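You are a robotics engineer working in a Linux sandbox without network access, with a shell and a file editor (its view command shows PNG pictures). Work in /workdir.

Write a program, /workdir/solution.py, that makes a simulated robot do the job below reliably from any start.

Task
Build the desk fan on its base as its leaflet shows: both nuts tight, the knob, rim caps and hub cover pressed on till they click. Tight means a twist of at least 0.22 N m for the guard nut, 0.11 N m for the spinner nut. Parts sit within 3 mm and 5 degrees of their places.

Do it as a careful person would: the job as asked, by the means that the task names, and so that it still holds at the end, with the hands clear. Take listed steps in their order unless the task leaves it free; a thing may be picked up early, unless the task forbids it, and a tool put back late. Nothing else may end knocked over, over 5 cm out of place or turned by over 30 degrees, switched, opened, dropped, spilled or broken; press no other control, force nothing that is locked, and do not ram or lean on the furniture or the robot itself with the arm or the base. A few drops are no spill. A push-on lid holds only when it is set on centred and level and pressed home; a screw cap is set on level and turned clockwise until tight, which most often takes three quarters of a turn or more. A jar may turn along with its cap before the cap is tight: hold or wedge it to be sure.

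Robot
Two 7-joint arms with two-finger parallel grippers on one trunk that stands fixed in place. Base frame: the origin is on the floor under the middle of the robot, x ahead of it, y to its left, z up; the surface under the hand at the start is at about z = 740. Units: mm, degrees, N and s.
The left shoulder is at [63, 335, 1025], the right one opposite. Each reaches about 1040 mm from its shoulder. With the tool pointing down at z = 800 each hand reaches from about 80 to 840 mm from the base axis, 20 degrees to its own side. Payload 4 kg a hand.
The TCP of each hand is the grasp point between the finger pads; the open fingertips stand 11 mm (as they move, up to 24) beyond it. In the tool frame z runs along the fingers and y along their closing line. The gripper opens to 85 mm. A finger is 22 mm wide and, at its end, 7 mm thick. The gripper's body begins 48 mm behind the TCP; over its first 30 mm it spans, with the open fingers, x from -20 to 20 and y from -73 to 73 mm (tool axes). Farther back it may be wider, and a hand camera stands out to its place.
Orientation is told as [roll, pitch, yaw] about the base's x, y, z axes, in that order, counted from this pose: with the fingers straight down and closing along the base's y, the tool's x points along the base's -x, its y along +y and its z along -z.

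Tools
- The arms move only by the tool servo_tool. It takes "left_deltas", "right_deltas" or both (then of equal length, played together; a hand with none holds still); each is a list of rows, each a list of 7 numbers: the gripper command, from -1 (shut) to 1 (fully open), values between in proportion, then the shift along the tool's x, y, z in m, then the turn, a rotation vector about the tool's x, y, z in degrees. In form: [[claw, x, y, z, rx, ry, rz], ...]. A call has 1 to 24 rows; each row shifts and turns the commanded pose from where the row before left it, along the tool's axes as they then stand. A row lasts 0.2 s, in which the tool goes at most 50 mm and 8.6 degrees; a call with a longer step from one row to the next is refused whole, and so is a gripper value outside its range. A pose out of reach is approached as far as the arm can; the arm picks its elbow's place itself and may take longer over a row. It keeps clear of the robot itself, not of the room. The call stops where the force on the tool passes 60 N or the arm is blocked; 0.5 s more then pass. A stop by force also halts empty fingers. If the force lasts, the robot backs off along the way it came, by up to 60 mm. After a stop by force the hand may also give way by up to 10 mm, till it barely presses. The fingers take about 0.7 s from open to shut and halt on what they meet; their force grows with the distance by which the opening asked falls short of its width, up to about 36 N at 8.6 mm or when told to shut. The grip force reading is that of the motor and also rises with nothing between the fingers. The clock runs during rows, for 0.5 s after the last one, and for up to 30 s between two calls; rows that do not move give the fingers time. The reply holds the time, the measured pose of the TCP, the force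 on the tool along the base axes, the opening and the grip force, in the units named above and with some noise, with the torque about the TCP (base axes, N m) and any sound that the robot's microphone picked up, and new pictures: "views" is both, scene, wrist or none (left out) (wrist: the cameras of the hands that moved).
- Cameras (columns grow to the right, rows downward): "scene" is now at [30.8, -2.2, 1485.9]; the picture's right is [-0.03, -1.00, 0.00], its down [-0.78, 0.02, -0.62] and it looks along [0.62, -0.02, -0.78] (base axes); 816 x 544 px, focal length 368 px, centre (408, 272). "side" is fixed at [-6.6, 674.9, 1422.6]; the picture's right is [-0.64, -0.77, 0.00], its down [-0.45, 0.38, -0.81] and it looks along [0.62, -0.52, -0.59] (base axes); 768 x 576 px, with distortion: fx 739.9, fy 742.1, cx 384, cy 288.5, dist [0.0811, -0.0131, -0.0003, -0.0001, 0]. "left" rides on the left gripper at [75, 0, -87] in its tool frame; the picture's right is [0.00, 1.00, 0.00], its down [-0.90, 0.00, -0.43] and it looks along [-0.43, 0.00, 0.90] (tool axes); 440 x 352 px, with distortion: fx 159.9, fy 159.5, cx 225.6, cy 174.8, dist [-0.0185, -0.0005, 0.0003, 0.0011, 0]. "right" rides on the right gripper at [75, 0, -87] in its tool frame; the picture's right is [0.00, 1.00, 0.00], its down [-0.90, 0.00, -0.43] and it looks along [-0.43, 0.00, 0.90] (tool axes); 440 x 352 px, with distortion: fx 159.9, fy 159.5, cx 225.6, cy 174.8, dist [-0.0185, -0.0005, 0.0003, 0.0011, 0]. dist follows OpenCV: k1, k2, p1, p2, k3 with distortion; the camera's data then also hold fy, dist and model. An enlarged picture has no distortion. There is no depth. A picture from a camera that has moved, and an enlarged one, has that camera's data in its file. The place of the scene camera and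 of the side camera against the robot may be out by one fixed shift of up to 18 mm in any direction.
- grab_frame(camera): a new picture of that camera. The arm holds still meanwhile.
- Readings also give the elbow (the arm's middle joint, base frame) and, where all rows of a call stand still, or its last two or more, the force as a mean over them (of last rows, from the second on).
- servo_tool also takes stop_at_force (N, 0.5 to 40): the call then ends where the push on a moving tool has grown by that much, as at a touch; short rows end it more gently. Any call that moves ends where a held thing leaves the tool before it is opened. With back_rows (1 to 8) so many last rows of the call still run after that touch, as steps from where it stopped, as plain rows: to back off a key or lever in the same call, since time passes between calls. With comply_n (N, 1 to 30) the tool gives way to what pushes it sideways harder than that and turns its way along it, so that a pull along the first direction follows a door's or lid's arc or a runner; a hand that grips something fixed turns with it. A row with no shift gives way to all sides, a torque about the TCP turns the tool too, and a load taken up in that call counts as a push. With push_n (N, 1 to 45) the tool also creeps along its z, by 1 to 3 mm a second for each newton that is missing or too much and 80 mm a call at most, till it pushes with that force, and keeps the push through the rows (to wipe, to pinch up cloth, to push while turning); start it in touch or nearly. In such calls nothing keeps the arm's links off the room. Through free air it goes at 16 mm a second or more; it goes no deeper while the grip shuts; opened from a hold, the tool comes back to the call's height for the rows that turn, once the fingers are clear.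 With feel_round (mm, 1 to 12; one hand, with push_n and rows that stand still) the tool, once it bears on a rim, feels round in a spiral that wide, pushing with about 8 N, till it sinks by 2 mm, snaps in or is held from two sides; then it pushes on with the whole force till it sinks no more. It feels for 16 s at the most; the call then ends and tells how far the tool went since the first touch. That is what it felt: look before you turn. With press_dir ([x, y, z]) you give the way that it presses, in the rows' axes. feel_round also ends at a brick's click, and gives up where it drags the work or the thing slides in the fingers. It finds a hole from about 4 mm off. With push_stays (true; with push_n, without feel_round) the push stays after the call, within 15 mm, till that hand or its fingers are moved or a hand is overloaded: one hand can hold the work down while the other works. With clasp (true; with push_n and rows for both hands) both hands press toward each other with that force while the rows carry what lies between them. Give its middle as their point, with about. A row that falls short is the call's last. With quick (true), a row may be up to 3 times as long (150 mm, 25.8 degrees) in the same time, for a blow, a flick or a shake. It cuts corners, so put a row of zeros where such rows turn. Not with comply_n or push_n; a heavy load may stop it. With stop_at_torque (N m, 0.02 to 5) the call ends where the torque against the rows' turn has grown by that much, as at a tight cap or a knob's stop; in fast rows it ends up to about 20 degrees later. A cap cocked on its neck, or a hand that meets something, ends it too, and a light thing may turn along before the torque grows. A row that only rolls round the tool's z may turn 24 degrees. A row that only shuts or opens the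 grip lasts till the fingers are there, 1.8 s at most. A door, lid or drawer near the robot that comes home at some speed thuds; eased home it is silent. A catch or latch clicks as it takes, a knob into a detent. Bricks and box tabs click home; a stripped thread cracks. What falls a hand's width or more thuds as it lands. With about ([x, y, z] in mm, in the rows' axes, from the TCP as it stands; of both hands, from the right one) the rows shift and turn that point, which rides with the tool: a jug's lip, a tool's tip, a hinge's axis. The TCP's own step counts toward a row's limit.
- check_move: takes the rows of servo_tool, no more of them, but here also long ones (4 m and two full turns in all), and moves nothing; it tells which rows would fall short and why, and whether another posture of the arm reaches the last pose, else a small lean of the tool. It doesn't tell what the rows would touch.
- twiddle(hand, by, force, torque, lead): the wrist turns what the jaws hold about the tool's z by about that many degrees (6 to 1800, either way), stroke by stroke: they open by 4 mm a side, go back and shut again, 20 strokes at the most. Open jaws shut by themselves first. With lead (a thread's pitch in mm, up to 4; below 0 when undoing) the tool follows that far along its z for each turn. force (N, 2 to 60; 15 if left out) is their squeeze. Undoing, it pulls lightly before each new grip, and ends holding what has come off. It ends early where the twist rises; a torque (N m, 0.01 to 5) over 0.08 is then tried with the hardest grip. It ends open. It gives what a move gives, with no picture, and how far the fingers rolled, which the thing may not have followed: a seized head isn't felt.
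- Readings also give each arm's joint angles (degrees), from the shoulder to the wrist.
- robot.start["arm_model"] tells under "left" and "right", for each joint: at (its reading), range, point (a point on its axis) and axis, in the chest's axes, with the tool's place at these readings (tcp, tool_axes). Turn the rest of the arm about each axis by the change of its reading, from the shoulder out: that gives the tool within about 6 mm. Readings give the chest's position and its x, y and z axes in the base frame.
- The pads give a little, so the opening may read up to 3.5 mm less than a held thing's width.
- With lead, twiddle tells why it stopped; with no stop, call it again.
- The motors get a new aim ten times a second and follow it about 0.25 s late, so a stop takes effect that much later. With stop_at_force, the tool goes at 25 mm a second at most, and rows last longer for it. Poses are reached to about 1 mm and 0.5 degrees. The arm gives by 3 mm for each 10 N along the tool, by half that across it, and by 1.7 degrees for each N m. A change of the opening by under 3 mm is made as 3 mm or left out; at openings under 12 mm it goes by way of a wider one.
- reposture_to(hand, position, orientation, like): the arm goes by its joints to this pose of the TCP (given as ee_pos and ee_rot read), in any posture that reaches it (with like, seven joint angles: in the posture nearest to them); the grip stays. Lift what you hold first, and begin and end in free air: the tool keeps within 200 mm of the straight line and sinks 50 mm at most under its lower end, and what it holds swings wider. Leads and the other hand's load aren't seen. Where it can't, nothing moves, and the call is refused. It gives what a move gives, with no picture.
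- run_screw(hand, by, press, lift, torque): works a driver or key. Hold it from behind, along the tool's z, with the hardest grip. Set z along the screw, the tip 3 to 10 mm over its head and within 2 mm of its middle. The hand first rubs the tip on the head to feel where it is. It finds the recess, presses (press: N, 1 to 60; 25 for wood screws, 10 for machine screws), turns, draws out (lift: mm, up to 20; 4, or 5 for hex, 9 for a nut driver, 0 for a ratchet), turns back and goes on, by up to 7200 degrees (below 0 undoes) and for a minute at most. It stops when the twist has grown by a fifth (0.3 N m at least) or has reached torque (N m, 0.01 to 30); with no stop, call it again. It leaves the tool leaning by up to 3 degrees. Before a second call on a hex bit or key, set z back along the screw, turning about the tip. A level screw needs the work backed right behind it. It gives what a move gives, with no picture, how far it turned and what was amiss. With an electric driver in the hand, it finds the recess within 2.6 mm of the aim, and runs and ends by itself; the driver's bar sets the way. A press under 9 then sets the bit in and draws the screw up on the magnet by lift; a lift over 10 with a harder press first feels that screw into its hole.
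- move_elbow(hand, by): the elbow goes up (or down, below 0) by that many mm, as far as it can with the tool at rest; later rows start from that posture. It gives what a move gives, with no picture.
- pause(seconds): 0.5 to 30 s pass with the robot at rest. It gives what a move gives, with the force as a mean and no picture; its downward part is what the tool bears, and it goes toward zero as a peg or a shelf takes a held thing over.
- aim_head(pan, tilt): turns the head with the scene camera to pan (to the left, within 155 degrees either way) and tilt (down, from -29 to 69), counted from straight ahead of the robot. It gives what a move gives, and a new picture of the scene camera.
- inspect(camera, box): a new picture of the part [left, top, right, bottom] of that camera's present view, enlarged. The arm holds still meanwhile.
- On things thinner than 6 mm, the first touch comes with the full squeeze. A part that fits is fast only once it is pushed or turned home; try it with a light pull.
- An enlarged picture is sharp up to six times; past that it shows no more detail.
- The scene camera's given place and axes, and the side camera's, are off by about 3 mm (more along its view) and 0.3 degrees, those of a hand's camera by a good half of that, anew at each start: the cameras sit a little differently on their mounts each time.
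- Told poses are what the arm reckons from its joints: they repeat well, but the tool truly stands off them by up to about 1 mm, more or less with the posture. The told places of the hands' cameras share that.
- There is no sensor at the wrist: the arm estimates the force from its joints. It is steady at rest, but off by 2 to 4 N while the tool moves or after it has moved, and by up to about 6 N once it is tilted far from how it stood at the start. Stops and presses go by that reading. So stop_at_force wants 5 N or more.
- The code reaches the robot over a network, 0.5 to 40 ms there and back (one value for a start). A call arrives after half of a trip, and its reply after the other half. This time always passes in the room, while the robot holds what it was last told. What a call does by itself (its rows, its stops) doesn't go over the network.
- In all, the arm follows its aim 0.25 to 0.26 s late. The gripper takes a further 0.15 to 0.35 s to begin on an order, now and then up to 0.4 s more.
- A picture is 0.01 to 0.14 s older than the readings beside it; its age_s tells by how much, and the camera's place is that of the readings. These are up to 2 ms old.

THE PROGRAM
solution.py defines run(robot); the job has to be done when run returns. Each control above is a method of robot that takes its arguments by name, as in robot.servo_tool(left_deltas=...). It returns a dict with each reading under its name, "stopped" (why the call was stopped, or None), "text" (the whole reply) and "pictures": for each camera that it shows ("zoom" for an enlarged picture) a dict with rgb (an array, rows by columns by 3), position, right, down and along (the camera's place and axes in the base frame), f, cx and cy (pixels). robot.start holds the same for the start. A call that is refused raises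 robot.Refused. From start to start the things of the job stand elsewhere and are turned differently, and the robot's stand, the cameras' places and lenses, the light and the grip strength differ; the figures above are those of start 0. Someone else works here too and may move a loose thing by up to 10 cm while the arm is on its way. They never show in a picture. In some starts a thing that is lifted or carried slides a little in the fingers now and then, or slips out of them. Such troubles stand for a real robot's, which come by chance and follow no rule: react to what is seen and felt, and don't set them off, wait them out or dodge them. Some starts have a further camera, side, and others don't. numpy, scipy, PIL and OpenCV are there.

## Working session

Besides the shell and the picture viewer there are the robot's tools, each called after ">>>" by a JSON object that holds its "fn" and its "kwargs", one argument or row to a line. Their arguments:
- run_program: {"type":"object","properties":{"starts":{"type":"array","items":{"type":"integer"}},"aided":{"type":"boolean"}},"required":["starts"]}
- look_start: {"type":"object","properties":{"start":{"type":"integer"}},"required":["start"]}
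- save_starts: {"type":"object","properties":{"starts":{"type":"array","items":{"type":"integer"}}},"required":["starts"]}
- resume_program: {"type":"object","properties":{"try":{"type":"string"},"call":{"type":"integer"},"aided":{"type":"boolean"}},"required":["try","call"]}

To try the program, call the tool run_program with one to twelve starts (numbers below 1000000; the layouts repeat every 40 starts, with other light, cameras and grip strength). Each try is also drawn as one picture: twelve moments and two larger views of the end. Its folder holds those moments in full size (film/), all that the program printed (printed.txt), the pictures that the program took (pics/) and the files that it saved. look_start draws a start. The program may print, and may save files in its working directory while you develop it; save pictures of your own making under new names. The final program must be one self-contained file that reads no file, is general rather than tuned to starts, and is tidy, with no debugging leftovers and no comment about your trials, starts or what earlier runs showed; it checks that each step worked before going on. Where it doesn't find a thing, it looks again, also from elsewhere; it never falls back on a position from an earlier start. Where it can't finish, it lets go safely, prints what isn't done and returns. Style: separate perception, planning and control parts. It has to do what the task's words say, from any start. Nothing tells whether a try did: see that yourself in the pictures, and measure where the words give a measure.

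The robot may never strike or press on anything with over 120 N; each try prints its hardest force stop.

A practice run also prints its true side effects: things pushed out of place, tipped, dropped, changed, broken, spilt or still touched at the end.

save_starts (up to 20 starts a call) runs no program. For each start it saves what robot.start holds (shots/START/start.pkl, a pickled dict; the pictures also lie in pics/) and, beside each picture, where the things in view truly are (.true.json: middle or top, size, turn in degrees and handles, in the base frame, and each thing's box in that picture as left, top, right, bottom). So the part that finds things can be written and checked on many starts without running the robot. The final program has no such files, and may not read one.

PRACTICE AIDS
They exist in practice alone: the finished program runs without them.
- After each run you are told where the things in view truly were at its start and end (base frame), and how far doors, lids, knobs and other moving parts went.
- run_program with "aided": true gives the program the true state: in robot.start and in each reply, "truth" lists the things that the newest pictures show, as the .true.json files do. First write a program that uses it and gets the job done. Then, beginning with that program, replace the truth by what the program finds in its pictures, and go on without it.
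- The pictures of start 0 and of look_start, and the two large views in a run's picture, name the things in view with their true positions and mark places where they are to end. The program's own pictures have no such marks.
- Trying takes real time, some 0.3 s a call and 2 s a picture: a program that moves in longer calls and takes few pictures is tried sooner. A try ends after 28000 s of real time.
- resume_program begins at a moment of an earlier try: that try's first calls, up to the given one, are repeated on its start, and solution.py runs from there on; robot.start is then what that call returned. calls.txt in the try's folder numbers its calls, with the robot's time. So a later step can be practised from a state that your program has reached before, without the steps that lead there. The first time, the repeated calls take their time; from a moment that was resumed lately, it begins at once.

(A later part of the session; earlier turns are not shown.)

```bash
cd /workdir; cat src/z_job.py
```

```text
# ============================================================================
# The job
# ============================================================================

ATTEMPTS = 8
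TABLE_CORNERS = np.array([(x, y, TABLE_Z) for x in (250, 880) for y in (-620, 620)])
SPOTTING_ORDER = (REAR_GUARD, DOME, PROPELLER, HUB_COVER, GUARD_NUT, KNOB, SPINNER, RIM_CAP)
SEARCH_STATIONS = np.array([(420, 400), (660, 400), (660, 130), (420, 130),
                            (420, -130), (660, -130), (660, -400), (420, -400)])
PRESS_DEPTHS = range(8, 42, 3)
HARDEST_PRESS = 50.0
STEADYING_PUSH, TRAY_PUSH = 15.0, 45.0


class Job:

    def __init__(self, robot):
        self.link = Link(robot)
        self.arms = [Arm(self.link, side) for side in ("left", "right")]
        self.head = HeadCamera(self.link, "scene")
        self.world = World()
        self.steps, self.pan, self.surveyed = list(LEAFLET), 0, False
        self.clicks_before, self.presses = 0, 0

    def other(self, arm):
        return self.arms[arm is self.arms[0]]

    def nearest_arm(self, point):
        """The nearer arm, unless the point is too close under its shoulder."""
        return min(self.arms, key=lambda arm: (arm.reach.distance(point) < CRAMPED,
                                               arm.reach.distance(point)))

    # ---- Looking round

    def overview(self):
        for arm in self.arms:
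            arm.park()
        self.head.aim(self.pan, 53)
        picture = self.head.look(TABLE_CORNERS).picture
        self.head.gains = colour_gains(self.head.view(picture),
                                       plan_points(TABLE_Z)[70:290:4, 70:-70:4].reshape(-1, 3))
        return self.head.view(picture)

    def missing(self, part):
        """How many of a part are still to be fitted, but are not known to lie anywhere."""
        return sum(step.part is part for step in self.steps) - len(self.world.loose_ones(part))

    def pending(self):
        """The next part, as it would stand on its seat."""
        return [(step.part, self.world.seat(step, step.rest)) for step in self.steps[:1]]

    def fan_model(self):
        """The fan so far. Its next part hides some of it: in the fingers, or maybe on its seat."""
        world = self.world
        held = [(arm.held, arm.pose @ arm.grasp) for arm in self.arms if arm.held]
        maybe = [(part, world.fan.inverse() @ pose) for part, pose in self.pending() if not held]
        return Model(world.built, held, maybe)

    def known(self):
        """What may hide a loose part, or be mistaken for one."""
        return self.world.parts() + [seated for seated in self.pending() if not seated[0].is_big]

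    def spot_loose(self, view):
        """Takes stock of the parts that are still to be fitted.

        One that does not show now counts as hidden, till a closer look fails to find it.
        """
        world = self.world
        earlier = [thing for thing in world.loose if thing not in world.mirages]
        spotter, world.loose = Spotter(view, world.table), []
        for part in SPOTTING_ORDER:
            mirages = [thing.pose.p for thing in world.mirages if thing.part.upright is part]
            spots = spotter.spot(part, self.known(), self.missing(part), mirages)
            world.loose += [Thing(part, spot) for spot in spots]
            hidden = [thing for thing in earlier if thing.part.upright is part and all(
                np.linalg.norm(thing.pose.p - spot.p) > 20 for spot in spots)]
            world.loose += hidden[:self.missing(part)]

    def survey(self):
        view = self.overview()
        table = Table(view)
        if table.covers(self.world.table):
            self.world.table = table
        try:
            self.find_fan(self.head)
        except Trouble:
            self.watch_fan(self.nearest_arm(self.world.fan.p))
        self.spot_loose(view)

    def look_for(self, arm, part):
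        """One more of a part in a hand's view: on the table, on things, or under the guard."""
        world, view = self.world, arm.camera.look()
        others = [thing.pose.p for thing in world.loose_ones(part)]
        known, slack = ([], 4) if part.is_big else (self.known(), 0)
        for relief in (None, world.relief(part), world.relief(part, HEADROOM)):
            for spot in Spotter(view, world.table, relief, slack).spot(part, known, 3, others):
                close = arm.camera.look(part.bounds(spot, 22))
                stance, pose, support = locate_loose(close, part, spot, world.parts())
                if support > ENOUGH:
                    return Thing(stance, pose)
        return None

    def search(self, part):
        """Looks for one more of a part with the hands' cameras: round the fan, then all over."""
        fan = self.world.fan
        tour = [*((fan.p, roll, None) for roll in (0, 110, -110)),
                *((fan(heading(a) * 140), 0, fan.yaw + a + 180) for a in range(0, 360, 90)),
                *((np.r_[spot, TABLE_Z], 0, None) for spot in SEARCH_STATIONS)]
        for station, roll, yaw in tour:
            arm = self.nearest_arm(station)
            self.other(arm).park()
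            arm.set_opening(85)
            arm.travel(arm.reach.over(station, TRAVEL_Z + 30, roll, yaw))
            thing = self.look_for(arm, part)
            if thing:
                return self.world.loose.append(thing)

    def is_covered(self, view):
        """Whether a guard that is still to be fitted lies askew on the fan, and hides it."""
        return not any(arm.held for arm in self.arms) and any(
            locate_seated(view, part, seat, seat, self.world.fan_parts())[1] > SURELY
            for part, seat in self.pending() if part.period)

    def find_fan(self, camera):
        """Measures the fan where it stood, else within a hand's breadth of there."""
        world = self.world
        for reach, turned in ((10, 4), (130, 40)):
            view = camera.look(world.fan_bounds(reach))
            pose, support = locate(view, self.fan_model(), world.fan, reach, turns_of(BASE, turned))
            if support > ENOUGH:
                world.fan = pose
            if support > ENOUGH or self.is_covered(view):
                return view
        raise Trouble("the fan is not in sight")

    def watch_fan(self, arm):
        self.other(arm).park()
        arm.travel(arm.reach.over(self.world.fan.p, TRAVEL_Z))
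        return self.find_fan(arm.camera)

    # ---- Getting ready

    def find_base(self):
        """Finds the base from the head, then sets the head camera's place right by a hand's."""
        world, head = self.world, self.head
        view = self.overview()
        world.table = Table(view)
        for spot in Spotter(view, world.table).spot(BASE, [], 2):
            close = head.look(BASE.bounds(spot))
            world.fan, support = locate_base(close, spot)
            if support > ENOUGH:
                break
        else:
            self.pan = 15 if self.pan <= 0 else -15
            raise Trouble("the base is not in sight")
        from_head, _ = fit_pose([close], Model.of(BASE), world.fan, (30, 30, 30, 0.3, 0.3, 4))

        arm = self.nearest_arm(world.fan.p)
        arm.travel(arm.reach.over(world.fan.p, TRAVEL_Z, 90))
        self.balance_colours(arm)
        seen = arm.camera.look(BASE.bounds(world.fan, 30))
        world.fan, support = locate(seen, Model.of(BASE), world.fan, 32, turns_of(BASE, 4))
        if support < ENOUGH:
            raise Trouble("the base is not where the head camera saw it")
        head.mount = head.mount.shifted((world.fan.p - from_head.p) @ close.told.R)
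        view = head.view(view.picture)
        world.table = Table(view)
        self.spot_loose(view)
        self.surveyed = True

    def balance_colours(self, arm):
        bare = plan_points(TABLE_Z)[grown(self.world.table.bare, -20)]
        near = np.linalg.norm(bare - arm.pose.p, axis=1) < 550
        arm.camera.gains = colour_gains(arm.camera.look(), bare[near][::4])

    def draw_base_near(self):
        """Carries the base just clear of the table to where both hands can work on it."""
        world = self.world
        shift = plan_base_shift(world, [arm.reach for arm in self.arms])
        if not shift.any():
            return
        arm, base = self.nearest_arm(world.fan.p), Thing(BASE, world.fan)
        goal = world.fan.p + shift
        self.take(arm, base)
        arm.play(arm.rows_to(arm.aim.shifted(UP * 9), 3))    # stretched out, the arm sags under it
        arm.move(arm.aim.shifted(goal - base.pose.p), 10)
        arm.feel(arm.aim.shifted(-UP * 10), step=2)
        world.fan = Pose.level(goal, base.pose.yaw)
        arm.let_go(BASE)
        arm.rise(step=GENTLY)

    def calibrate(self, arm):
        """Finds how a hand's camera sits, from views of the base from both sides."""
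        world, views, places = self.world, [], []
        self.other(arm).park()
        for roll, back in ((90, 0), (-90, 0), (-90, 45)):
            arm.travel(arm.reach.over(world.fan.p, 945, roll) @ Pose((back, 0, 0)))
            if not views:
                self.balance_colours(arm)
            views.append(self.find_fan(arm.camera))
            views.append(arm.camera.look(world.fan(
                [heading(a) * 45 + UP * z for a in range(0, 360, 30) for z in (100, 150)])))
            places.append(world.fan.p)
        if np.ptp(places, axis=0).max() > 16:
            raise Trouble("the base has moved between two pictures")
        arm.camera.mount, world.fan = fit_mount(views, Model.of(BASE), world.fan)

    # ---- Taking a part

    def measure(self, arm, thing, grip):
        """Measures a thing and its stance, on the way to a grip."""
        part = thing.part
        view = arm.camera.look(part.bounds(thing.pose, 22))
        if part is BASE:
            pose, support = locate(view, Model.of(part), thing.pose, 18, turns_of(part, 4))
        else:
            part, pose, support = locate_loose(view, part, thing.pose, self.world.parts(but=thing))
        if support < ENOUGH:
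            self.world.mirages.append(thing)
            self.world.misses.append(grip)       # the next look is from another side
            raise Trouble(f"the {part.name} is not where it was")
        thing.part, thing.pose = part, pose

    def look_down(self, arm, thing, grip, height):
        arm.set_opening(thing.part.width + FINGER_ROOM)
        arm.travel(arm.reach.above(grip, height))
        self.measure(arm, thing, grip)

    def line_up(self, arm, thing, offset):
        """Brings the open hand over a thing, and gives the tool pose that takes it."""
        self.look_down(arm, thing, plan_grip(self.world, arm.reach, thing, offset), TRAVEL_Z)
        for last in (False, False, True):
            part, pose = thing.part, thing.pose
            grip = plan_grip(self.world, arm.reach, thing, offset)
            self.look_down(arm, thing, grip, max(HOVER_Z, pose.p[2] + part.height + 48))
            period = 360 if part.fallen and not last else part.period
            turned = wrap(thing.pose.yaw - pose.yaw, period) if period else 0.0
            if thing.part is part and abs(turned) < 20:
                return Pose.level(thing.pose.p, turned) @ grip.shifted(-pose.p)
        raise Trouble(f"it is not clear how the {thing.part.name} lies")

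    def take(self, arm, thing, offset=0.0):
        """Closes the fingers on a thing where it stands."""
        grip, part = self.line_up(arm, thing, offset), thing.part
        arm.move(arm.reach.above(grip, arm.aim.p[2]))
        low_enough = grip.p[2] + part.spare
        if arm.lower(grip, (TOUCH, TOUCH + 3), low_enough):
            arm.move(arm.aim.shifted(UP * 1.0))
        if arm.pose.p[2] > low_enough + 1.5:
            self.world.misses.append(grip)
            raise Trouble(f"the fingers met something on their way to the {part.name}")
        arm.grip(0)
        if not arm.holds(part):
            self.world.misses.append(grip)
            arm.let_go(part)
            raise Trouble(f"the fingers did not get the {part.name}")
        arm.held, arm.grasp = part, expected_grasp(arm.pose, thing)

    def set_down(self, arm):
        """Sets what a hand holds on a clear spot of the table, and lets go."""
        arm.rise(step=GENTLY)
        tool, thing = plan_setting_down(self.world, arm.reach, arm.held, arm.grasp, arm.pose.p)
        arm.travel(tool.shifted(UP * 40))
        arm.lower(tool.shifted(-UP * 6), (TOUCH, TOUCH + 3), tool.p[2] + 10)
        arm.let_go(arm.held)
        self.world.loose.append(thing)
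        arm.move(arm.aim.shifted(UP * 45), GENTLY)
        return thing

    def draw_out(self, thing):
        """Takes a part from under the guard with a leant hand, and sets it down in the clear."""
        world, planned_for = self.world, thing.pose.p
        arm, grip, _ = min(((arm, *plan_drawing_out(world, arm.reach, thing)) for arm in self.arms),
                           key=lambda plan: plan[2])
        world.misses.append(grip)                # should this fail, another way in is tried next
        self.other(arm).park()
        arm.set_opening(2 * thing.part.radius + FINGER_ROOM)
        arm.travel(grip @ STAND_OFF)
        self.measure(arm, thing, grip)
        grip = grip.shifted(thing.pose.p - planned_for)
        arm.move(grip @ STAND_OFF)
        arm.lower(grip, (TOUCH, TOUCH + 3), grip.p[2] + 1.5)
        arm.grip(0)
        grasp = expected_grasp(arm.pose, thing)
        arm.play(arm.rows_to(grip @ STAND_OFF, GENTLY))    # a lost part stops this half way out
        arm.move(grip @ STAND_OFF, GENTLY)
        if not arm.is_gripping:
            raise Trouble(f"the fingers did not get the {thing.part.name} from under the guard")
        arm.held, arm.grasp = thing.part, grasp
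        world.loose.remove(thing)
        return self.set_down(arm)

    def bear_on(self, helper, tool, force):
        """One hand holds something down with its shut fingers."""
        helper.set_opening(0)
        helper.travel(tool.shifted(UP * 30))
        helper.lower(tool.shifted(-UP * 4), (6, 9), tool.p[2] + 14, step=2)
        if not -4 < helper.pose.p[2] - tool.p[2] < 16:
            raise Trouble("what is to be held down is not felt")
        helper.bear_down(force)

    def turn_over(self, giver, taker):
        """Passes an inverted part to the other hand, which then holds it by its top."""
        stance, part, back = giver.held, giver.held.upright, Pose(-UP * 70)
        offer, grip = plan_handover(giver.reach, stance, giver.grasp)
        giver.travel(giver.reach.above(offer, REST_Z))
        giver.move(offer)
        taker.set_opening(part.width + 2 * FINGER_ROOM)
        taker.move(grip @ back)
        taker.feel(grip)
        taker.grip(0)
        got_it = taker.holds(part)
        if got_it:
            thing = Thing(part, giver.pose @ giver.grasp @ stance.flip)
            taker.held, taker.grasp = part, expected_grasp(taker.pose, thing)
        leaving, held = (giver, stance) if got_it else (taker, part)
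        leaving.let_go(held)
        leaving.move(leaving.aim @ back, GENTLY)
        leaving.park()
        if not got_it:
            raise Trouble(f"the other hand did not get the {part.name}")

    def fetch(self, thing, step):
        """Lifts a loose part, and gives the arm that holds it.

        One that has fallen over or may lie askew is first stood level.
        """
        if self.world.is_sheltered(thing):
            thing = self.draw_out(thing)
        world, arm = self.world, self.nearest_arm(thing.pose.p)
        for _ in range(6):
            helper = self.other(arm)
            helper.park()
            wedged, offset = world.is_wedged(thing), plan_offset(world, arm.reach, step)
            if wedged:
                grip = plan_grip(world, arm.reach, thing, offset)
                arm.park()
                self.bear_on(helper, plan_tray_hold(world, helper.reach, thing, grip), TRAY_PUSH)
            self.take(arm, thing, offset)
            if wedged:
                arm.pull_free()
            world.loose.remove(thing)
            self.clicks_before, self.presses = self.link.clicks, 0
            arm.rise(max(HOVER_Z, arm.aim.p[2] + 60), GENTLY)
            helper.park()
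            if world.stands_level(thing):
                return arm
            if thing.part.fallen and not thing.part.upright.socket:
                self.turn_over(arm, helper)
                arm = helper
            thing = self.set_down(arm)
        raise Trouble(f"the {step.part.name} does not stand level")

    # ---- Fitting a part

    def check_grasp(self, arm):
        """Measures how the held part sits in the fingers; tells whether it is seen there."""
        expected = arm.pose @ arm.grasp
        view = arm.camera.look(arm.held.bounds(expected, 14))
        pose, support = locate_held(view, arm.held, expected, self.world.fan_parts())
        if support > ENOUGH:
            arm.grasp = arm.pose.inverse() @ pose
        return support > ENOUGH

    def check_seat(self, arm, step):
        """Measures the fan from close by a step's seat."""
        world = self.world
        view = arm.camera.look(step.part.bounds(world.seat(step, step.rest - 12), 40))
        pose, support = locate(view, self.fan_model(), world.fan, 5, spread=SLIDING)
        if support > ENOUGH:
            world.fan = pose
        else:
            self.find_fan(arm.camera)

    def insert(self, arm, step, tool_at):
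        """Feels the held part down from over its seat; tells whether it has entered."""
        def foot():
            return (arm.pose @ arm.grasp).p[2] - TABLE_Z

        def lower(forces):
            goal = arm.aim.shifted(UP * (tool_at(step.rest - 3).p[2] - arm.aim.p[2]))
            arm.lower(goal, forces, tool_at(step.rest + 1.8).p[2], step=2.5)

        lower((6, 9))
        if foot() > step.sunk and not step.part.is_big:
            self.check_grasp(arm)
        if step.sunk < foot() < step.mouth + 3:
            arm.feel_round()
            lower((6,))
        return arm.holds(step.part) and (foot() < step.sunk or arm.is_caught())

    def put_on(self, arm, step):
        """Lowers the held part onto its seat and lets it go there."""
        world, part = self.world, step.part
        turned, _ = plan_placing(world, arm.reach, part, arm.grasp, world.seat(step, step.rest))

        def tool_at(height):
            return world.seat(step, height) @ turned @ arm.grasp.inverse()

        for _ in range(2):
            arm.travel(plan_lookout(arm.reach, part, arm.grasp, tool_at(step.rest), arm.aim.p))
            self.find_fan(arm.camera)
            if not part.is_big:
                arm.travel(tool_at(step.mouth + 22))
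            if not self.check_grasp(arm):
                raise Trouble(f"the {part.name} is not seen in the fingers")
            if not part.is_big:
                self.check_seat(arm, step)
            arm.travel(tool_at(step.mouth + 6))
            if self.insert(arm, step, tool_at):
                arm.let_go(part)
                arm.rise(TABLE_Z + step.mouth + part.height + 45, GENTLY)
                return
            arm.rise(step=GENTLY)
        raise Trouble(f"the {part.name} does not go onto its seat")

    def on_seat(self, arm, step):
        """The pose of a step's part if it is on its seat. One askew there counts as loose."""
        world, part = self.world, step.part
        if step.clicks and self.clicked():
            return world.seat(step, step.home)
        yaw, seat = yaw_and_tilt(arm.aim)[0], world.seat(step, step.rest).p
        if part.is_big:
            arm.travel(arm.reach.over(seat, TRAVEL_Z, yaw=yaw))
            view = self.find_fan(arm.camera)
        else:
            arm.travel(arm.reach.over(seat, seat[2] + part.height + 65, yaw=yaw))
            self.find_fan(arm.camera)
            self.check_seat(arm, step)
            view = arm.camera.look(part.bounds(world.seat(step, step.rest), 20))
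        low, high = (world.seat(step, height) for height in
                     (step.home, step.sunk if step.clicks else step.rest))
        pose, support = locate_seated(view, part, low, high, world.fan_parts())
        if support <= SURELY:
            return None
        seated = (np.linalg.norm((pose.p - low.p)[:2]) < 3 and pose.tilt < 2.5
                  and low.p[2] - 3 < pose.p[2] < high.p[2] + 3)
        if part.period or pose.tilt > 8:
            world.loose = [thing for thing in world.loose if thing.part.upright is not part]
            world.loose += [] if seated else [Thing(part, pose)]
        return pose if seated else None

    def press(self, arm, step):
        """Presses on a part with shut fingers, harder and harder till it clicks."""
        world = self.world
        top = world.seat(step, step.rest).p + UP * (step.part.height + fingertip(0))
        highest = top[2] + step.sunk - step.rest + 1
        arm.set_opening(0)
        arm.travel(tool_pose(top + UP * 12, yaw_and_tilt(arm.aim)[0]))
        arm.lower(arm.aim.shifted(-UP * 18), (6, 9), top[2] + 3, step=2)
        touch, clicks = arm.pose, self.link.clicks
        if not top[2] - 4 < touch.p[2] < highest:
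            raise Trouble(f"the {step.part.name} is not felt on its seat")
        way = plan_press_way(world, arm.reach, step)
        for depth in PRESS_DEPTHS:
            stopped = arm.play(arm.rows_to(touch.shifted(way * depth), 2.5) + arm.still(2))
            if stopped or self.link.clicks > clicks or arm.push > HARDEST_PRESS:
                break
        arm.play(arm.rows_to(touch.shifted(UP * 2), 4))
        arm.rise(top[2] + 30, GENTLY)

    def steady(self, helper):
        """One hand bears down on the base's plate, so that it does not turn with a nut."""
        self.watch_fan(helper)
        self.bear_on(helper, plan_steadying(self.world, helper.reach), STEADYING_PUSH)

    def screw(self, arm, step, nut):
        """Runs a nut down its thread in long strokes, then tightens it."""
        part = step.part
        tool = tool_pose(nut.p + UP * (part.tips + fingertip(part.width)), arm.stroke_yaw())
        arm.set_opening(part.width + FINGER_ROOM)
        arm.move(Pose(arm.aim.p, tool.R))
        arm.move(Pose([*tool.p[:2], arm.aim.p[2]], tool.R))
        arm.lower(tool, (TOUCH, TOUCH + 3), tool.p[2] + 2)
        if arm.pose.p[2] > tool.p[2] + 2:
            raise Trouble(f"the fingers do not get round the {part.name}")
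        to_go = min(nut.p[2] - TABLE_Z, step.rest) - step.home
        for stroke in range(int(max(to_go - 0.3, 0) / STROKE_FEED)):
            arm.stroke(part.width, STROKE_FEED + (stroke == 0))
        stops = 0
        for _ in range(5):
            if stops < 2:
                stops += arm.twiddle(90 if stops else 540, step.torque)
        arm.let_go(part)
        arm.rise(arm.aim.p[2] + 45, GENTLY)
        if stops < 2:
            raise Trouble(f"the {part.name} does not come tight")

    def clicked(self):
        return self.link.clicks > self.clicks_before

    def press_home(self, arm, step):
        """Makes sure of a push fit: it clicks, or else stays put under the hardest press twice."""
        if not self.clicked():
            self.press(arm, step)
            self.presses += 1
        if not self.clicked() and self.presses < 2:
            raise Trouble(f"the {step.part.name} does not click")

    def loose_part(self, part, again):
        world = self.world
        if again and self.missing(part):
            self.search(part)
        if not world.loose_ones(part):
            raise Trouble(f"no {part.name} is in sight")
        return min(world.loose_ones(part), key=lambda t: np.linalg.norm(t.pose.p - world.fan.p))

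    def fit(self, step, again):
        """One step of the leaflet. Once tried before, its part may be on its seat already."""
        world, part = self.world, step.part
        arm, pose = self.nearest_arm(world.seat(step, 0).p), None
        if again:
            view = self.watch_fan(arm)
            if step.torque:
                world.fan, _ = locate_turned(view, self.fan_model(), world.fan)
            pose = self.on_seat(arm, step)
        if pose is None:
            arm = self.fetch(self.loose_part(part, again), step)
            self.put_on(arm, step)
        if step.clicks:
            self.press_home(arm, step)
        if step.torque:
            self.steady(self.other(arm))
        pose = self.on_seat(arm, step)
        if pose and step.torque:
            self.screw(arm, step, pose)
            pose = self.on_seat(arm, step)
            arm.park()
            if pose and pose.p[2] > TABLE_Z + step.home + 3:
                raise Trouble(f"the {part.name} is stuck above its seat")
        if pose is None:
            raise Trouble(f"the {part.name} is not on its seat")
        seat = Pose.level(np.r_[pose.p[:2], TABLE_Z + step.home], pose.yaw)
        world.built.append((part, world.fan.inverse() @ seat))

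    # ---- The whole

    def release(self, arm):
        """Opens the fingers, unless they hold a part that can be put down elsewhere."""
        if arm.held is BASE:
            if arm.is_gripping:
                arm.feel(arm.aim.shifted(-UP * 10), step=2)
            base = arm.pose @ arm.grasp
            self.world.fan = Pose.level([*base.p[:2], TABLE_Z], base.yaw)
        elif arm.held and arm.is_gripping:
            return
        arm.held = None
        if arm.is_gripping:
            arm.set_opening(arm.opening + FINGER_ROOM)
        arm.play(arm.still())

    def free_hands(self):
        """Puts down what the hands hold, and takes them clear of everything."""
        for arm in sorted(self.arms, key=lambda arm: arm.lean):
            self.release(arm)
            arm.rise(step=GENTLY)
            if not arm.held:
                arm.park()
        for arm in self.arms:
            if arm.held:
                self.set_down(arm)
                arm.park()

    def persist(self, action):
        """Tries something several times, with a new look round after each trouble."""
        for attempt in range(ATTEMPTS):
            try:
                if attempt:
                    self.free_hands()
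                    if self.surveyed:
                        self.survey()
                return action(attempt > 0)
            except Trouble as trouble:
                print(f"Trouble: {trouble}.")
        raise Trouble("giving up")

    def build(self):
        self.persist(lambda again: self.find_base())
        self.persist(lambda again: self.draw_base_near())
        for arm in reversed(self.arms):
            self.persist(lambda again: self.calibrate(arm))
        while self.steps:
            self.clicks_before, self.presses = self.link.clicks, 0
            self.persist(lambda again: self.fit(self.steps[0], again))
            print(f"Fitted the {self.steps.pop(0).part.name}.")


def run(robot):
    job = Job(robot)
    try:
        job.build()
    except Trouble:
        print("Not done: " + ", ".join(step.part.name for step in job.steps) + ".")
    for _ in range(3):
        try:
            return job.free_hands()
        except Trouble as trouble:
            print(f"Trouble in taking the hands clear: {trouble}.")
```

```bash
cd /workdir; cat runs/079_start386/printed.txt; sed -n 235,300p runs/079_start386/calls.txt | cut -c1-160; ls runs/079_start386/pics | tail -150 | grep png | head -80
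```

```text
Fitted the knob.
Fitted the pegged guard.
Fitted the guard nut.
Fitted the propeller.
Fitted the spinner nut.
Trouble: the right arm was stopped: stopped in row 3 (right hand): the held thing left the tool; the commanded pose is now the measured one.
Trouble: the domed guard is not where it was.
Trouble: the domed guard is not where it was.
Trouble: the domed guard is not where it was.
Trouble: the domed guard is not where it was.
Trouble: the domed guard is not where it was.
Trouble: the domed guard is not where it was.
Trouble: the domed guard is not where it was.
Not done: domed guard, rim cap, rim cap, rim cap, rim cap, hub cover.
235 563.3 s servo_tool
236 564.2 s servo_tool
237 569.7 s servo_tool
238 572.2 s servo_tool
239 572.2 s inspect
240 576.1 s servo_tool
241 576.1 s inspect
242 577.5 s servo_tool
243 579.8 s servo_tool
244 581.5 s servo_tool
245 583.2 s servo_tool
246 584.6 s servo_tool
247 587.7 s servo_tool
248 587.7 s inspect
249 587.9 s inspect
250 589.2 s servo_tool
251 589.9 s servo_tool
252 590.6 s servo_tool
253 593.7 s servo_tool
254 594.7 s aim_head
255 594.7 s inspect
256 595.0 s inspect
257 599.0 s servo_tool
258 599.0 s inspect
259 600.1 s servo_tool
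260 600.2 s inspect
261 607.2 s servo_tool
262 607.2 s inspect
263 607.8 s inspect
264 617.4 s inspect
265 626.5 s inspect
266 637.3 s inspect
267 649.8 s inspect
268 660.8 s inspect
269 672.1 s inspect
270 683.7 s inspect
271 693.9 s inspect
272 708.1 s servo_tool
273 708.1 s inspect
274 708.6 s inspect
275 718.9 s inspect
276 731.5 s inspect
277 743.1 s inspect
278 754.4 s inspect
279 765.8 s inspect
280 783.5 s servo_tool
281 785.0 s servo_tool
282 785.0 s inspect
283 785.6 s inspect
284 795.5 s inspect
285 804.4 s inspect
286 813.5 s inspect
287 824.9 s inspect
288 834.0 s inspect
289 845.4 s inspect
290 856.8 s inspect
291 868.8 s inspect
292 884.3 s servo_tool
293 886.6 s servo_tool
294 886.6 s inspect
295 887.2 s inspect
296 897.4 s inspect
297 912.7 s servo_tool
298 914.6 s servo_tool
299 914.6 s inspect
300 927.7 s servo_tool
690_zoom.png
691_zoom.png
693_zoom.png
697_scene.png
698_zoom.png
699_zoom.png
701_zoom.png
703_zoom.png
705_zoom.png
706_zoom.png
707_zoom.png
708_zoom.png
709_zoom.png
710_zoom.png
711_zoom.png
712_zoom.png
713_zoom.png
715_zoom.png
716_zoom.png
717_zoom.png
718_zoom.png
719_zoom.png
720_zoom.png
723_zoom.png
724_zoom.png
725_zoom.png
726_zoom.png
727_zoom.png
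729_zoom.png
730_zoom.png
731_zoom.png
732_zoom.png
733_zoom.png
736_zoom.png
737_zoom.png
738_zoom.png
739_zoom.png
743_zoom.png
747_scene.png
748_zoom.png
749_zoom.png
751_zoom.png
753_zoom.png
755_zoom.png
756_zoom.png
757_zoom.png
758_zoom.png
759_zoom.png
760_zoom.png
761_zoom.png
762_zoom.png
763_zoom.png
765_zoom.png
766_zoom.png
767_zoom.png
768_zoom.png
769_zoom.png
770_zoom.png
771_zoom.png
774_zoom.png
775_zoom.png
776_zoom.png
777_zoom.png
778_zoom.png
779_zoom.png
781_zoom.png
782_zoom.png
783_zoom.png
784_zoom.png
787_zoom.png
788_zoom.png
789_zoom.png
790_zoom.png
791_zoom.png
793_zoom.png
```

```bash
cd /workdir; cat src/g_plan.py
```

```text
# ============================================================================
# Planning: the leaflet's steps, what stands where, and how the hands take things
# ============================================================================

REST_Z, TRAVEL_Z, HOVER_Z = 1090.0, 985.0, 840.0
MEETING_POINT = np.array([480.0, 0.0, REST_Z])   # where one hand gives a part to the other
STAND_OFF = Pose(-UP * 110)                      # in the tool frame, from a grip under the guard
HEADROOM = 60.0                                  # the guard hangs higher than this over the table
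FINGER_ROOM = 11.0
FLATTEST_LEAN = 70.0
CRAMPED = 300.0                                  # the wrist keeps this far from the shoulder
CROWDED = 20.0                                   # the cost of a hand that touches something


class Step:
    """One part onto its host. Heights are those of the part's foot over the table: where it
    meets the fan, where it has surely entered, where it comes to rest, and where it is once
    pressed or screwed home."""

    def __init__(self, part, host, mouth, sunk, rest, home=None, at=(0, 0, 0), torque=None):
        self.part, self.host, self.at, self.torque = part, host, np.array(at, float), torque
        self.mouth, self.sunk, self.rest, self.home = mouth, sunk, rest, home or rest
        self.clicks = home is not None and torque is None


LEAFLET = [
    Step(KNOB, BASE, 40, 35, 29, home=28.3, at=SPINDLE),
    Step(REAR_GUARD, BASE, 157, 102, 100.2),
    Step(GUARD_NUT, BASE, 157, 113.5, 110, home=104.2, torque=0.45),
    Step(PROPELLER, BASE, 157, 131, 121),
    Step(SPINNER, BASE, 157, 154.9, 153, home=147, torque=0.22),
    Step(DOME, REAR_GUARD, 163, 146, 136.2),
    *[Step(RIM_CAP, REAR_GUARD, 152, 147.5, 143, home=142.2, at=heading(a) * PEG_CIRCLE)
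      for a in PEG_ANGLES],
    Step(HUB_COVER, DOME, 183, 177, 171.3, home=170.3),
]


class Thing:
    """A part and where it is."""

    def __init__(self, part, pose):
        self.part, self.pose = part, pose


class World:
    """The table, the loose things on it, and the fan with the parts that it has so far."""

    def __init__(self):
        self.table, self.fan = None, None
        self.built, self.loose = [(BASE, Pose())], []
        self.mirages = []                        # where a closer look did not find a part
        self.misses = []                         # the grips that did not get their part

    def fan_parts(self):
        return [(part, self.fan @ local) for part, local in self.built]

    def plate(self, margin):
        """Points on the table round the base's plate."""
        corners = [np.r_[corner, 0] + heading(a) * (30 + margin)
                   for corner in PLATE_CORNERS for a in range(0, 360, 30)]
        sides = [(x, side * (61.5 + margin), 0) for x in (0, 31, 62) for side in (1, -1)]
        return self.fan(corners + sides)

    def fan_bounds(self, margin):
        """Points round the fan, to frame a picture."""
        return np.concatenate([self.plate(margin), self.fan([[0, 0, BASE.height + margin]]),
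                               *(part.bounds(pose, margin) for part, pose in self.fan_parts()[1:])])

    def parts(self, but=None):
        return self.fan_parts() + [(t.part, t.pose) for t in self.loose if t is not but]

    def loose_ones(self, part):
        return [thing for thing in self.loose if thing.part.upright is part]

    def missed(self, tool):
        """How often a grip like this one did not get its part."""
        return sum(np.linalg.norm(tool.p - miss.p) < 40 and tool.R[:, 0] @ miss.R[:, 0] > 0.95
                   for miss in self.misses)

    def stands_level(self, thing):
        part, pose = thing.part, thing.pose
        return not (part.fallen or pose.tilt > 3 or pose.p[2] > RIM_Z
                    or self.table.on_edge(part, pose.p))

    def is_wedged(self, thing):
        """A plug that stands level across a tray's rim is caught on it."""
        part, pose = thing.part, thing.pose
        return bool(part.socket) and pose.tilt < 3 and self.table.on_edge(part, pose.p)

    def is_sheltered(self, thing):
        """Whether a small part lies under the guard, where no hand gets at it from above."""
        off = thing.pose.p - self.fan.p
        return (any(part is REAR_GUARD for part, _ in self.built) and not thing.part.is_big
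                and off[2] < HEADROOM and np.linalg.norm(off[:2]) < 85 + thing.part.radius)

    def seat(self, step, height):
        """The pose of a step's part, at this height over the table."""
        host = self.fan @ next(local for part, local in self.built if part is step.host)
        return Pose.level(np.r_[host(step.at)[:2], TABLE_Z + height], host.yaw + bearing(step.at))

    def heights(self, points, parts, headroom=np.inf):
        """The top of whatever stands at these points, unless it hangs that far over them."""
        heights = self.table.height(points)
        for part, pose in parts:
            near = np.linalg.norm(points[:, :2] - pose.p[:2], axis=1) < part.radius + 5
            near &= pose.p[2] - points[:, 2] < headroom
            if near.any():
                eye = pose.p + 1e5 * UP
                rays = unit(points[near] - eye)
                tops = eye[2] + first_hit(eye, rays, [(part.cover, pose)])[0] * rays[:, 2]
                heights[near] = np.maximum(heights[near], tops)
        return heights

    def height_map(self, headroom=np.inf):
        points = plan_points(TABLE_Z)
        return self.heights(points.reshape(-1, 3), self.parts(), headroom).reshape(points.shape[:2])

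    def relief(self, part, headroom=np.inf):
        """The heights at which a part would lie on the known ones, by cell of the plan."""
        heights = ndimage.grey_opening(self.height_map(headroom), 5)
        heights = np.where((RIM_Z < heights) & (heights < CLUTTER_Z), heights, 0)
        return ndimage.grey_dilation(heights, int(1.4 * part.radius / CELL) if part.is_big else 1)


def hand_hull(width, margin):
    """Points under each piece of a hand that opens round something so wide, in the tool frame."""
    tip, half = fingertip(width), width / 2
    back = half + FINGER_ROOM / 2
    sheets = [(-38, 38, -38, 38, -75), (58, 102, -20, 20, -75), (30, 78, -47, 47, -138),
              (-46, 46, -46, 46, -170), (-50, 50, -50, 50, -240), (-60, 60, -60, 60, -310),
              (-20, 20, -back - 42, back + 42, tip - 52)]
    for reach, thick, z in ((11, 7, tip), (14, 15, tip - 18), (15, 27, tip - 34)):
        sheets += [(-reach, reach, half + margin, back + thick, z),
                   (-reach, reach, -back - thick, -half - margin, z)]
    return np.array([[(x, y, z + (0.5 if z == tip else margin))
                      for x in np.linspace(x0 - margin, x1 + margin, 7)
                      for y in np.linspace(y0 - margin, y1 + margin, 7)]
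                     for x0, x1, y0, y1, z in sheets])


def crowding(world, parts, tools, width, headroom=np.inf):
    """For each tool pose, a cost that grows as the hand comes near other things."""
    costs = np.zeros(len(tools))
    for margin, weight in ((0, CROWDED), (3, 4), (9, 1)):
        hull = hand_hull(width, margin)
        points = np.array([tool(hull) for tool in tools])
        hits = (world.heights(points.reshape(-1, 3), parts, headroom).reshape(points.shape[:3])
                > points[..., 2])
        costs += weight * (hits.any(2) + 2 * hits.mean(2)).sum(1)
    return costs


class Reach:
    """Where an arm can put its tool, from the robot's model of it."""

    def __init__(self, model, chest):
        joints = np.array(model["point"])
        self.shoulder = chest + joints[1]
        self.length = np.linalg.norm(joints[[3, 5]] - joints[[1, 3]], axis=1).sum() - 19
        self.hand = np.linalg.norm(model["tcp"] - joints[5])

    def outward(self, point):
        return unit((point - self.shoulder) * [1, 1, 0])

    def distance(self, point):
        return float(np.linalg.norm((point - self.shoulder)[:2]))

    def shortfall(self, tool):
        """How much nearer to the shoulder the wrist would have to be."""
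        wrist = tool([0, 0, -self.hand])
        level = np.sqrt(max(self.length ** 2 - (wrist - self.shoulder)[2] ** 2, 0))
        return max(self.distance(wrist) - level, 0.0)

    def awkwardness(self, tool):
        """How far the wrist is out of reach, or too near to the shoulder."""
        nearness = np.linalg.norm(tool([0, 0, -self.hand]) - self.shoulder)
        return self.shortfall(tool) + max(CRAMPED - nearness, 0)

    def intrusion(self, tool):
        """How far the wrist comes too near to the trunk, or across to the other arm's side."""
        x, y, _ = tool([0, 0, -self.hand])
        return max(180 - x, 0) + max(-y * np.sign(self.shoulder[1]) - 100, 0)

    def drawn_in(self, tool):
        return tool.shifted(-self.outward(tool.p) * self.shortfall(tool))

    def over(self, point, z, roll=0.0, yaw=None):
        """Fingers down over a point, at a yaw or this far from the middle of the wrist's range."""
        yaw = bearing(self.outward(point)) + 180 + roll if yaw is None else yaw
        return self.drawn_in(tool_pose([*point[:2], z], yaw))

    def above(self, tool, z):
        """The pose at another height. A hand that lies almost level points down there."""
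        if tool.tilt < 190 - FLATTEST_LEAN:
            return self.over(tool.p, z, yaw=yaw_and_tilt(tool)[0])
        return self.drawn_in(Pose([*tool.p[:2], z], tool.R))

    def elbow_up(self, point):
        """Roughly the first six joints' angles with the elbow on top and the tool over a point."""
        return [-bearing(self.outward(point)), 15.0, 0.0, 90.0, 0.0, 75.0]

    def leant(self, tool, pivot):
        """The pose, with the wrist leant toward the shoulder about a pivot till it is in reach.

        Where that serves, it leans about the closing line, which then stays level.
        """
        axis, closing = np.cross(self.outward(tool.p), UP), tool.R[:, 1]
        if abs(closing @ axis) > 0.6:
            axis = closing * np.sign(closing @ axis)
        for angle in np.arange(0, 30.1, 1.0):
            swing = turn(axis * angle)
            leant = Pose(pivot + swing @ (tool.p - pivot) + UP * 0.2 * angle, swing @ tool.R)
            if not self.shortfall(leant):
                break
        return leant

    def strain(self, tool):
        """A cost for a pose out of reach, or near the end of the last joint's range."""
        roll = abs(wrap(bearing(tool.R[:, 0]) - bearing(self.outward(tool.p))))
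        return 5 * self.awkwardness(tool) + roll / 120 + max(roll - 135, 0) ** 2 / 40


def _best_grip(world, reach, thing, styles):
    """Of the grips in these styles, as (offset, lean), the best and its cost.

    Fingers may come to rest on a tray's rim. They stay above one that they would close on.
    """
    part, pose = thing.part, thing.pose
    holds = part.holds or [Pose.level((0, 0, 0), yaw) for yaw in range(0, 360, 10)]
    gaps = [(0, side * (part.width / 2 + out), fingertip(part.width))
            for side in (1, -1) for out in (0, 2, 4, 6)]
    onto_rim = UP * np.clip(RIM_Z + 1.5 - pose.p[2] - part.tips, 0, part.spare)
    tools, raised, costs = [], [], []
    for hold, (offset, lean) in itertools.product(holds, styles):
        slope = np.sin(np.radians(lean))
        higher = 11 * abs(slope) - offset * slope
        between = pose(hold.p + UP * (part.tips + higher))
        tool = tool_pose(between, pose.yaw + hold.yaw, lean)
        tool = reach.leant(tool @ Pose((offset, 0, -fingertip(part.width))), between)
        astride = (world.table.height(tool(gaps)) > tool(gaps)[:, 2]).any()
        askew = abs(tool.R[:, 1] @ pose.R[:, 2]) * max(part.width, 30)
        sag = 3 * abs(tool.R[:, 0] @ pose.R[:, 0]) * (part is BASE)
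        regrip = part is part.upright.lying and (hold is not holds[0] or offset < 5)
        slight = max(abs(offset) - 6, 0) + 10 * max(higher - part.spare, 0) + 10 * astride
        raised.append(tool.shifted(onto_rim))
        tools.append(raised[-1] if astride else tool)
        costs.append(reach.strain(tool) + 3 * askew + 40 * (1 + tool.R[2, 2]) + sag + slight
                     + 6 * regrip + 12 * world.missed(tool))
    others = [(other, at) for other, at in world.parts(but=thing)
              if other is not BASE or part is not BASE]
    costs += (0.25 * crowding(world, others, tools, part.width)
              + 0.75 * crowding(world, others, raised, part.width))
    return tools[costs.argmin()], costs.min()


def plan_grip(world, reach, thing, offset=0.0):
    """The tool pose that takes a thing best; its middle lies offset from the pads' middle.

    A fallen plug is taken so that the hand can lean far over with it. The hand also leans
    to get at a plug that stands close to something tall.
    """
    plug, leans = thing.part.upright, (-35, -20, 20, 35)
    if thing.part is plug.lying:
        styles = list(itertools.product((-10, -5.5, 0, 5.5, 10), (0, *leans)))
        return _best_grip(world, reach, thing, styles)[0]
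    style = (5.5, -15) if plug.socket and thing.part.fallen else (offset, 0)
    grips = [_best_grip(world, reach, thing, [style])]
    if plug.socket and grips[0][1] > 2 * CROWDED:
        grips.append(_best_grip(world, reach, thing, [(0, lean) for lean in leans]))
    return min(grips, key=lambda grip: grip[1])[0]


def plan_drawing_out(world, reach, thing):
    """A far-leant tool pose that reaches in under the guard for a thing, and its cost."""
    part, pose = thing.part, thing.pose
    span, tools, costs = 2 * part.radius, [], []
    for yaw, lean in itertools.product(range(0, 360, 10), (-45, 45, 58, FLATTEST_LEAN)):
        tips = (pose.p - heading(yaw) * 8 * np.sign(lean)
                + UP * (11 * abs(np.sin(np.radians(lean))) + 2))
        tool = tool_pose(tips, yaw, lean) @ Pose(-UP * fingertip(span))
        askew = abs(np.sin(np.radians(2 * (yaw - pose.yaw)))) if part.period else 0.0
        tools.append(tool)
        costs.append(reach.strain(tool @ STAND_OFF) + 5 * reach.intrusion(tool @ STAND_OFF)
                     + reach.strain(tool) + 3 * askew + 12 * world.missed(tool))
    others = world.parts(but=thing)
    costs += (crowding(world, others, tools, span, headroom=3)
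              + crowding(world, others, [tool @ STAND_OFF for tool in tools], span))
    return tools[costs.argmin()], costs.min()


def expected_grasp(tool, thing):
    """A thing's pose in the tool's frame, once the pads have centred and squared it."""
    part, grasp = thing.part, tool.inverse() @ thing.pose
    axis = unit(grasp.R[:, 2] * [1, 0, 1])
    along = grasp.R[:, 0] if part.period else np.array([-1.0, 0.0, 0.0])
    across = unit(np.cross(axis, along))
    foot = grasp.p if part.holds else grasp.p * [1, 0, 1]
    return Pose(foot, np.stack([np.cross(across, axis), across, axis], 1))


def plan_placing(world, reach, part, grasp, seat, lift=25.0):
    """The turn of a seat at which a held part goes onto it best, and the cost of that."""
    seats = [seat @ Pose.level((0, 0, 0), yaw) for yaw in np.arange(0, 360, part.period or 15)]
    tools = [turned @ grasp.inverse() for turned in seats]
    costs = crowding(world, world.parts(), tools, part.width)
    costs += [reach.strain(tool.shifted(UP * lift)) + reach.distance(tool.p) / 200
              for tool in tools]
    return seat.inverse() @ seats[costs.argmin()], costs.min()


def plan_offset(world, reach, step):
    """A rim cap is held at that edge of the pads which will face the fan."""
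    if step.part is not RIM_CAP:
        return 0.0
    height = step.part.tips + fingertip(step.part.width)
    seat = world.seat(step, step.rest)
    return min((4.5, -4.5), key=lambda offset: plan_placing(
        world, reach, step.part, Pose((-offset, 0, height), FINGERS_DOWN), seat)[1])


def plan_lookout(reach, part, grasp, tool, coming_from):
    """A pose high over the seat from which the held part leaves the fan in sight."""
    high = Pose([*tool.p[:2], TRAVEL_Z], tool.R)
    if not part.is_big:
        return reach.drawn_in(high)
    sides = (np.sign(grasp.p[1]),) if part.holds else (1, -1)
    aside = [high @ Pose((-30, side * (part.radius + 30), 0)) for side in sides]
    return reach.drawn_in(min(aside, key=lambda pose: np.linalg.norm(pose.p - coming_from)
                              + 10 * reach.awkwardness(pose)))


def plan_press_way(world, reach, step):
    """Down, leant against the arm's own give and toward the shaft, so the fan does not rock."""
    seat = world.seat(step, 0).p
    inward = (world.fan.p - seat) / PEG_CIRCLE * (step.part is RIM_CAP)
    return -UP - 0.1 * reach.outward(seat) + 0.1 * inward


def clear_spots(world, reach, part, near, distances):
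    """Places with flat room for a part and a hand, at such distances from the shoulder.

    Those nearest to a point come first.
    """
    spots = np.array([(x, y, TABLE_Z) for x in range(280, 760, 20) for y in range(-560, 561, 20)])
    flat = np.isin(world.height_map(), (TABLE_Z, TRAY_Z))
    room = CELL * ndimage.distance_transform_edt(flat)[plan_cells(spots)] - part.radius
    away = np.array([reach.distance(spot) for spot in spots])
    costs = (50 * np.clip(5 - room, 0, None) + 15 * np.clip(35 - room, 0, None)
             + 10 * np.abs(away - np.clip(away, *distances))
             + 10 * np.clip(210 - np.linalg.norm(spots - world.fan.p, axis=1), 0, None)
             + np.linalg.norm((spots - near)[:, :2], axis=1))
    return [np.r_[spot[:2], world.table.ground(spot)] for spot in spots[np.argsort(costs)[:60]]]


def plan_righting(world, reach, part, grasp, near):
    """A tool pose that sets a fallen plug down a quarter turn nearer to upright, and the thing
    that it is then. None where the grasp or the room does not allow that."""
    plug = part.upright
    stance, top = (plug, -grasp.R[:, 0]) if part is plug.lying else (plug.lying, -grasp.R[:, 2])
    lean = np.degrees(np.arctan2(top[0], -top[2])) % 360 - 90 * stance.fallen
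    if lean > FLATTEST_LEAN + 26 or abs(top[1]) > 0.5:
        return None
    from_middle = Pose(-grasp(UP * part.height / 2))
    spots = [Pose.level(spot, bearing(reach.outward(spot)) + 180)
             for spot in clear_spots(world, reach, part, near, (540, 680))]
    tools = [tool_pose(spot(UP * stance.height / 2), spot.yaw, min(lean, FLATTEST_LEAN))
             @ from_middle for spot in spots]
    costs = crowding(world, world.parts(), [tool.shifted(UP * 6) for tool in tools], part.width)
    best = np.argmin(costs + np.arange(len(costs)) / 10)
    return (tools[best], Thing(stance, spots[best])) if costs[best] < 2 * CROWDED else None


def plan_setting_down(world, reach, part, grasp, near):
    """A tool pose that sets a held part down in the clear, and the thing that it is then."""
    is_fallen_plug = part.fallen and part.upright.socket
    righting = is_fallen_plug and plan_righting(world, reach, part, grasp, near)
    if righting:
        return righting
    point = clear_spots(world, reach, part, near, (320, 640))[0]
    across = Pose.level(point, bearing(reach.outward(point)) + 90)
    spot = across @ plan_placing(world, reach, part, grasp, across)[0]
    return spot @ grasp.inverse(), Thing(part, spot)


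def plan_handover(reach, part, grasp):
    """Two level tool poses that face each other: this arm offers an inverted part, and the
    other one takes it by its top. On a small part the two pairs of fingers cross."""
    side, upright = np.sign(reach.shoulder[1]), part.upright
    offer = tool_pose(MEETING_POINT, 90 * side, 90)
    askew = np.cross((offer @ grasp).R[:, 2], [0, side, 0])
    offer = Pose(offer.p, turn(np.degrees(askew)) @ offer.R)
    height = upright.tips + upright.spare / 2 + fingertip(upright.width)
    grip = tool_pose((offer @ grasp @ part.flip)(UP * height), -90 * side, 90)
    return offer, grip if part.is_big else grip @ Pose(R=turn(UP * 90 * side))


def plan_base_shift(world, reaches):
    """A shift over free table that brings the base well within the reach of both hands."""
    snug, roomy, wide = (world.plate(margin) for margin in (3, 8, 25))
    loose = [(thing.part, thing.pose) for thing in world.loose]
    shifts = [np.array([x, y, 0.0]) for x in range(0, -330, -10) for y in range(-100, 101, 10)]

    def cost(shift):
        shaft = world.fan.p + shift
        way = np.concatenate([snug + share * shift for share in np.linspace(0.1, 1, 10)])
        on_the_way = world.heights(way, loose)
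        return (30 * ((on_the_way > TABLE_Z) & (on_the_way < CLUTTER_Z)).sum()
                + 200 * (world.heights(roomy + shift, loose) != TABLE_Z).sum()
                + 20 * (~world.table.area[plan_cells(wide + shift)]).sum()
                + sum(2 * max(reach.distance(shaft) - 580, 0) for reach in reaches)
                + sum(2 * max(190 - np.linalg.norm((pose.p - shaft)[:2]), 0) for _, pose in loose)
                + 0.1 * np.linalg.norm(shift) + 10 * shift.any())

    return min(shifts, key=cost)


def _best_rest(world, reach, rests, work):
    """The tool pose whose shut fingertips bear best on a spot, clear of the other hand.

    rests: the choices as (spot, yaw, lean, roll, cost). work: the other hand works over this point.
    """
    tools = [tool_pose(spot, yaw, lean) @ Pose((0, 0, -fingertip(0)), turn(UP * roll))
             for spot, yaw, lean, roll, _ in rests]
    costs = crowding(world, world.parts(), [tool.shifted(UP * 14) for tool in tools], 0)
    hull = hand_hull(0, 0).reshape(-1, 3)
    for index, tool in enumerate(tools):
        off = tool(hull) - work
        swept = (np.linalg.norm(off[:, :2], axis=1) < 125) & (off[:, 2] > 0)
        costs[index] += 5 * reach.awkwardness(tool) + swept.sum() + rests[index][-1]
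    return tools[costs.argmin()]


def plan_steadying(world, reach):
    """A leant pose that bears on the base's plate, under the guard."""
    side = np.sign(world.fan.inverse()(reach.shoulder)[1])
    spot = world.fan([100, side * 41, 28.2])
    rests = [(spot, world.fan.yaw + side * (90 - swing), lean, roll,
              abs(roll) / 60 + abs(swing - 15) / 30)
             for swing in range(-15, 46, 15) for lean in (40, 50) for roll in (0, 60, -60, 90, -90)]
    return _best_rest(world, reach, rests, world.fan.p + UP * 160)


def plan_tray_hold(world, reach, thing, grip):
    """A leant pose that bears on a tray's floor, close to a thing that the other hand grips."""
    floor, middle = grown(world.table.trays, -14), np.r_[thing.pose.p[:2], TRAY_Z]
    spots = {way: middle + heading(way) * 70 for way in range(0, 360, 10)}
    rests = [(spot, way + swing, 42, roll, abs(swing) / 15 + 1000 * (not floor[plan_cells(spot)]))
             for way, spot in spots.items() for swing in (-30, 0, 30) for roll in (0, 90, -90)]
    return _best_rest(world, reach, rests, grip([35, 0, -40]))
```

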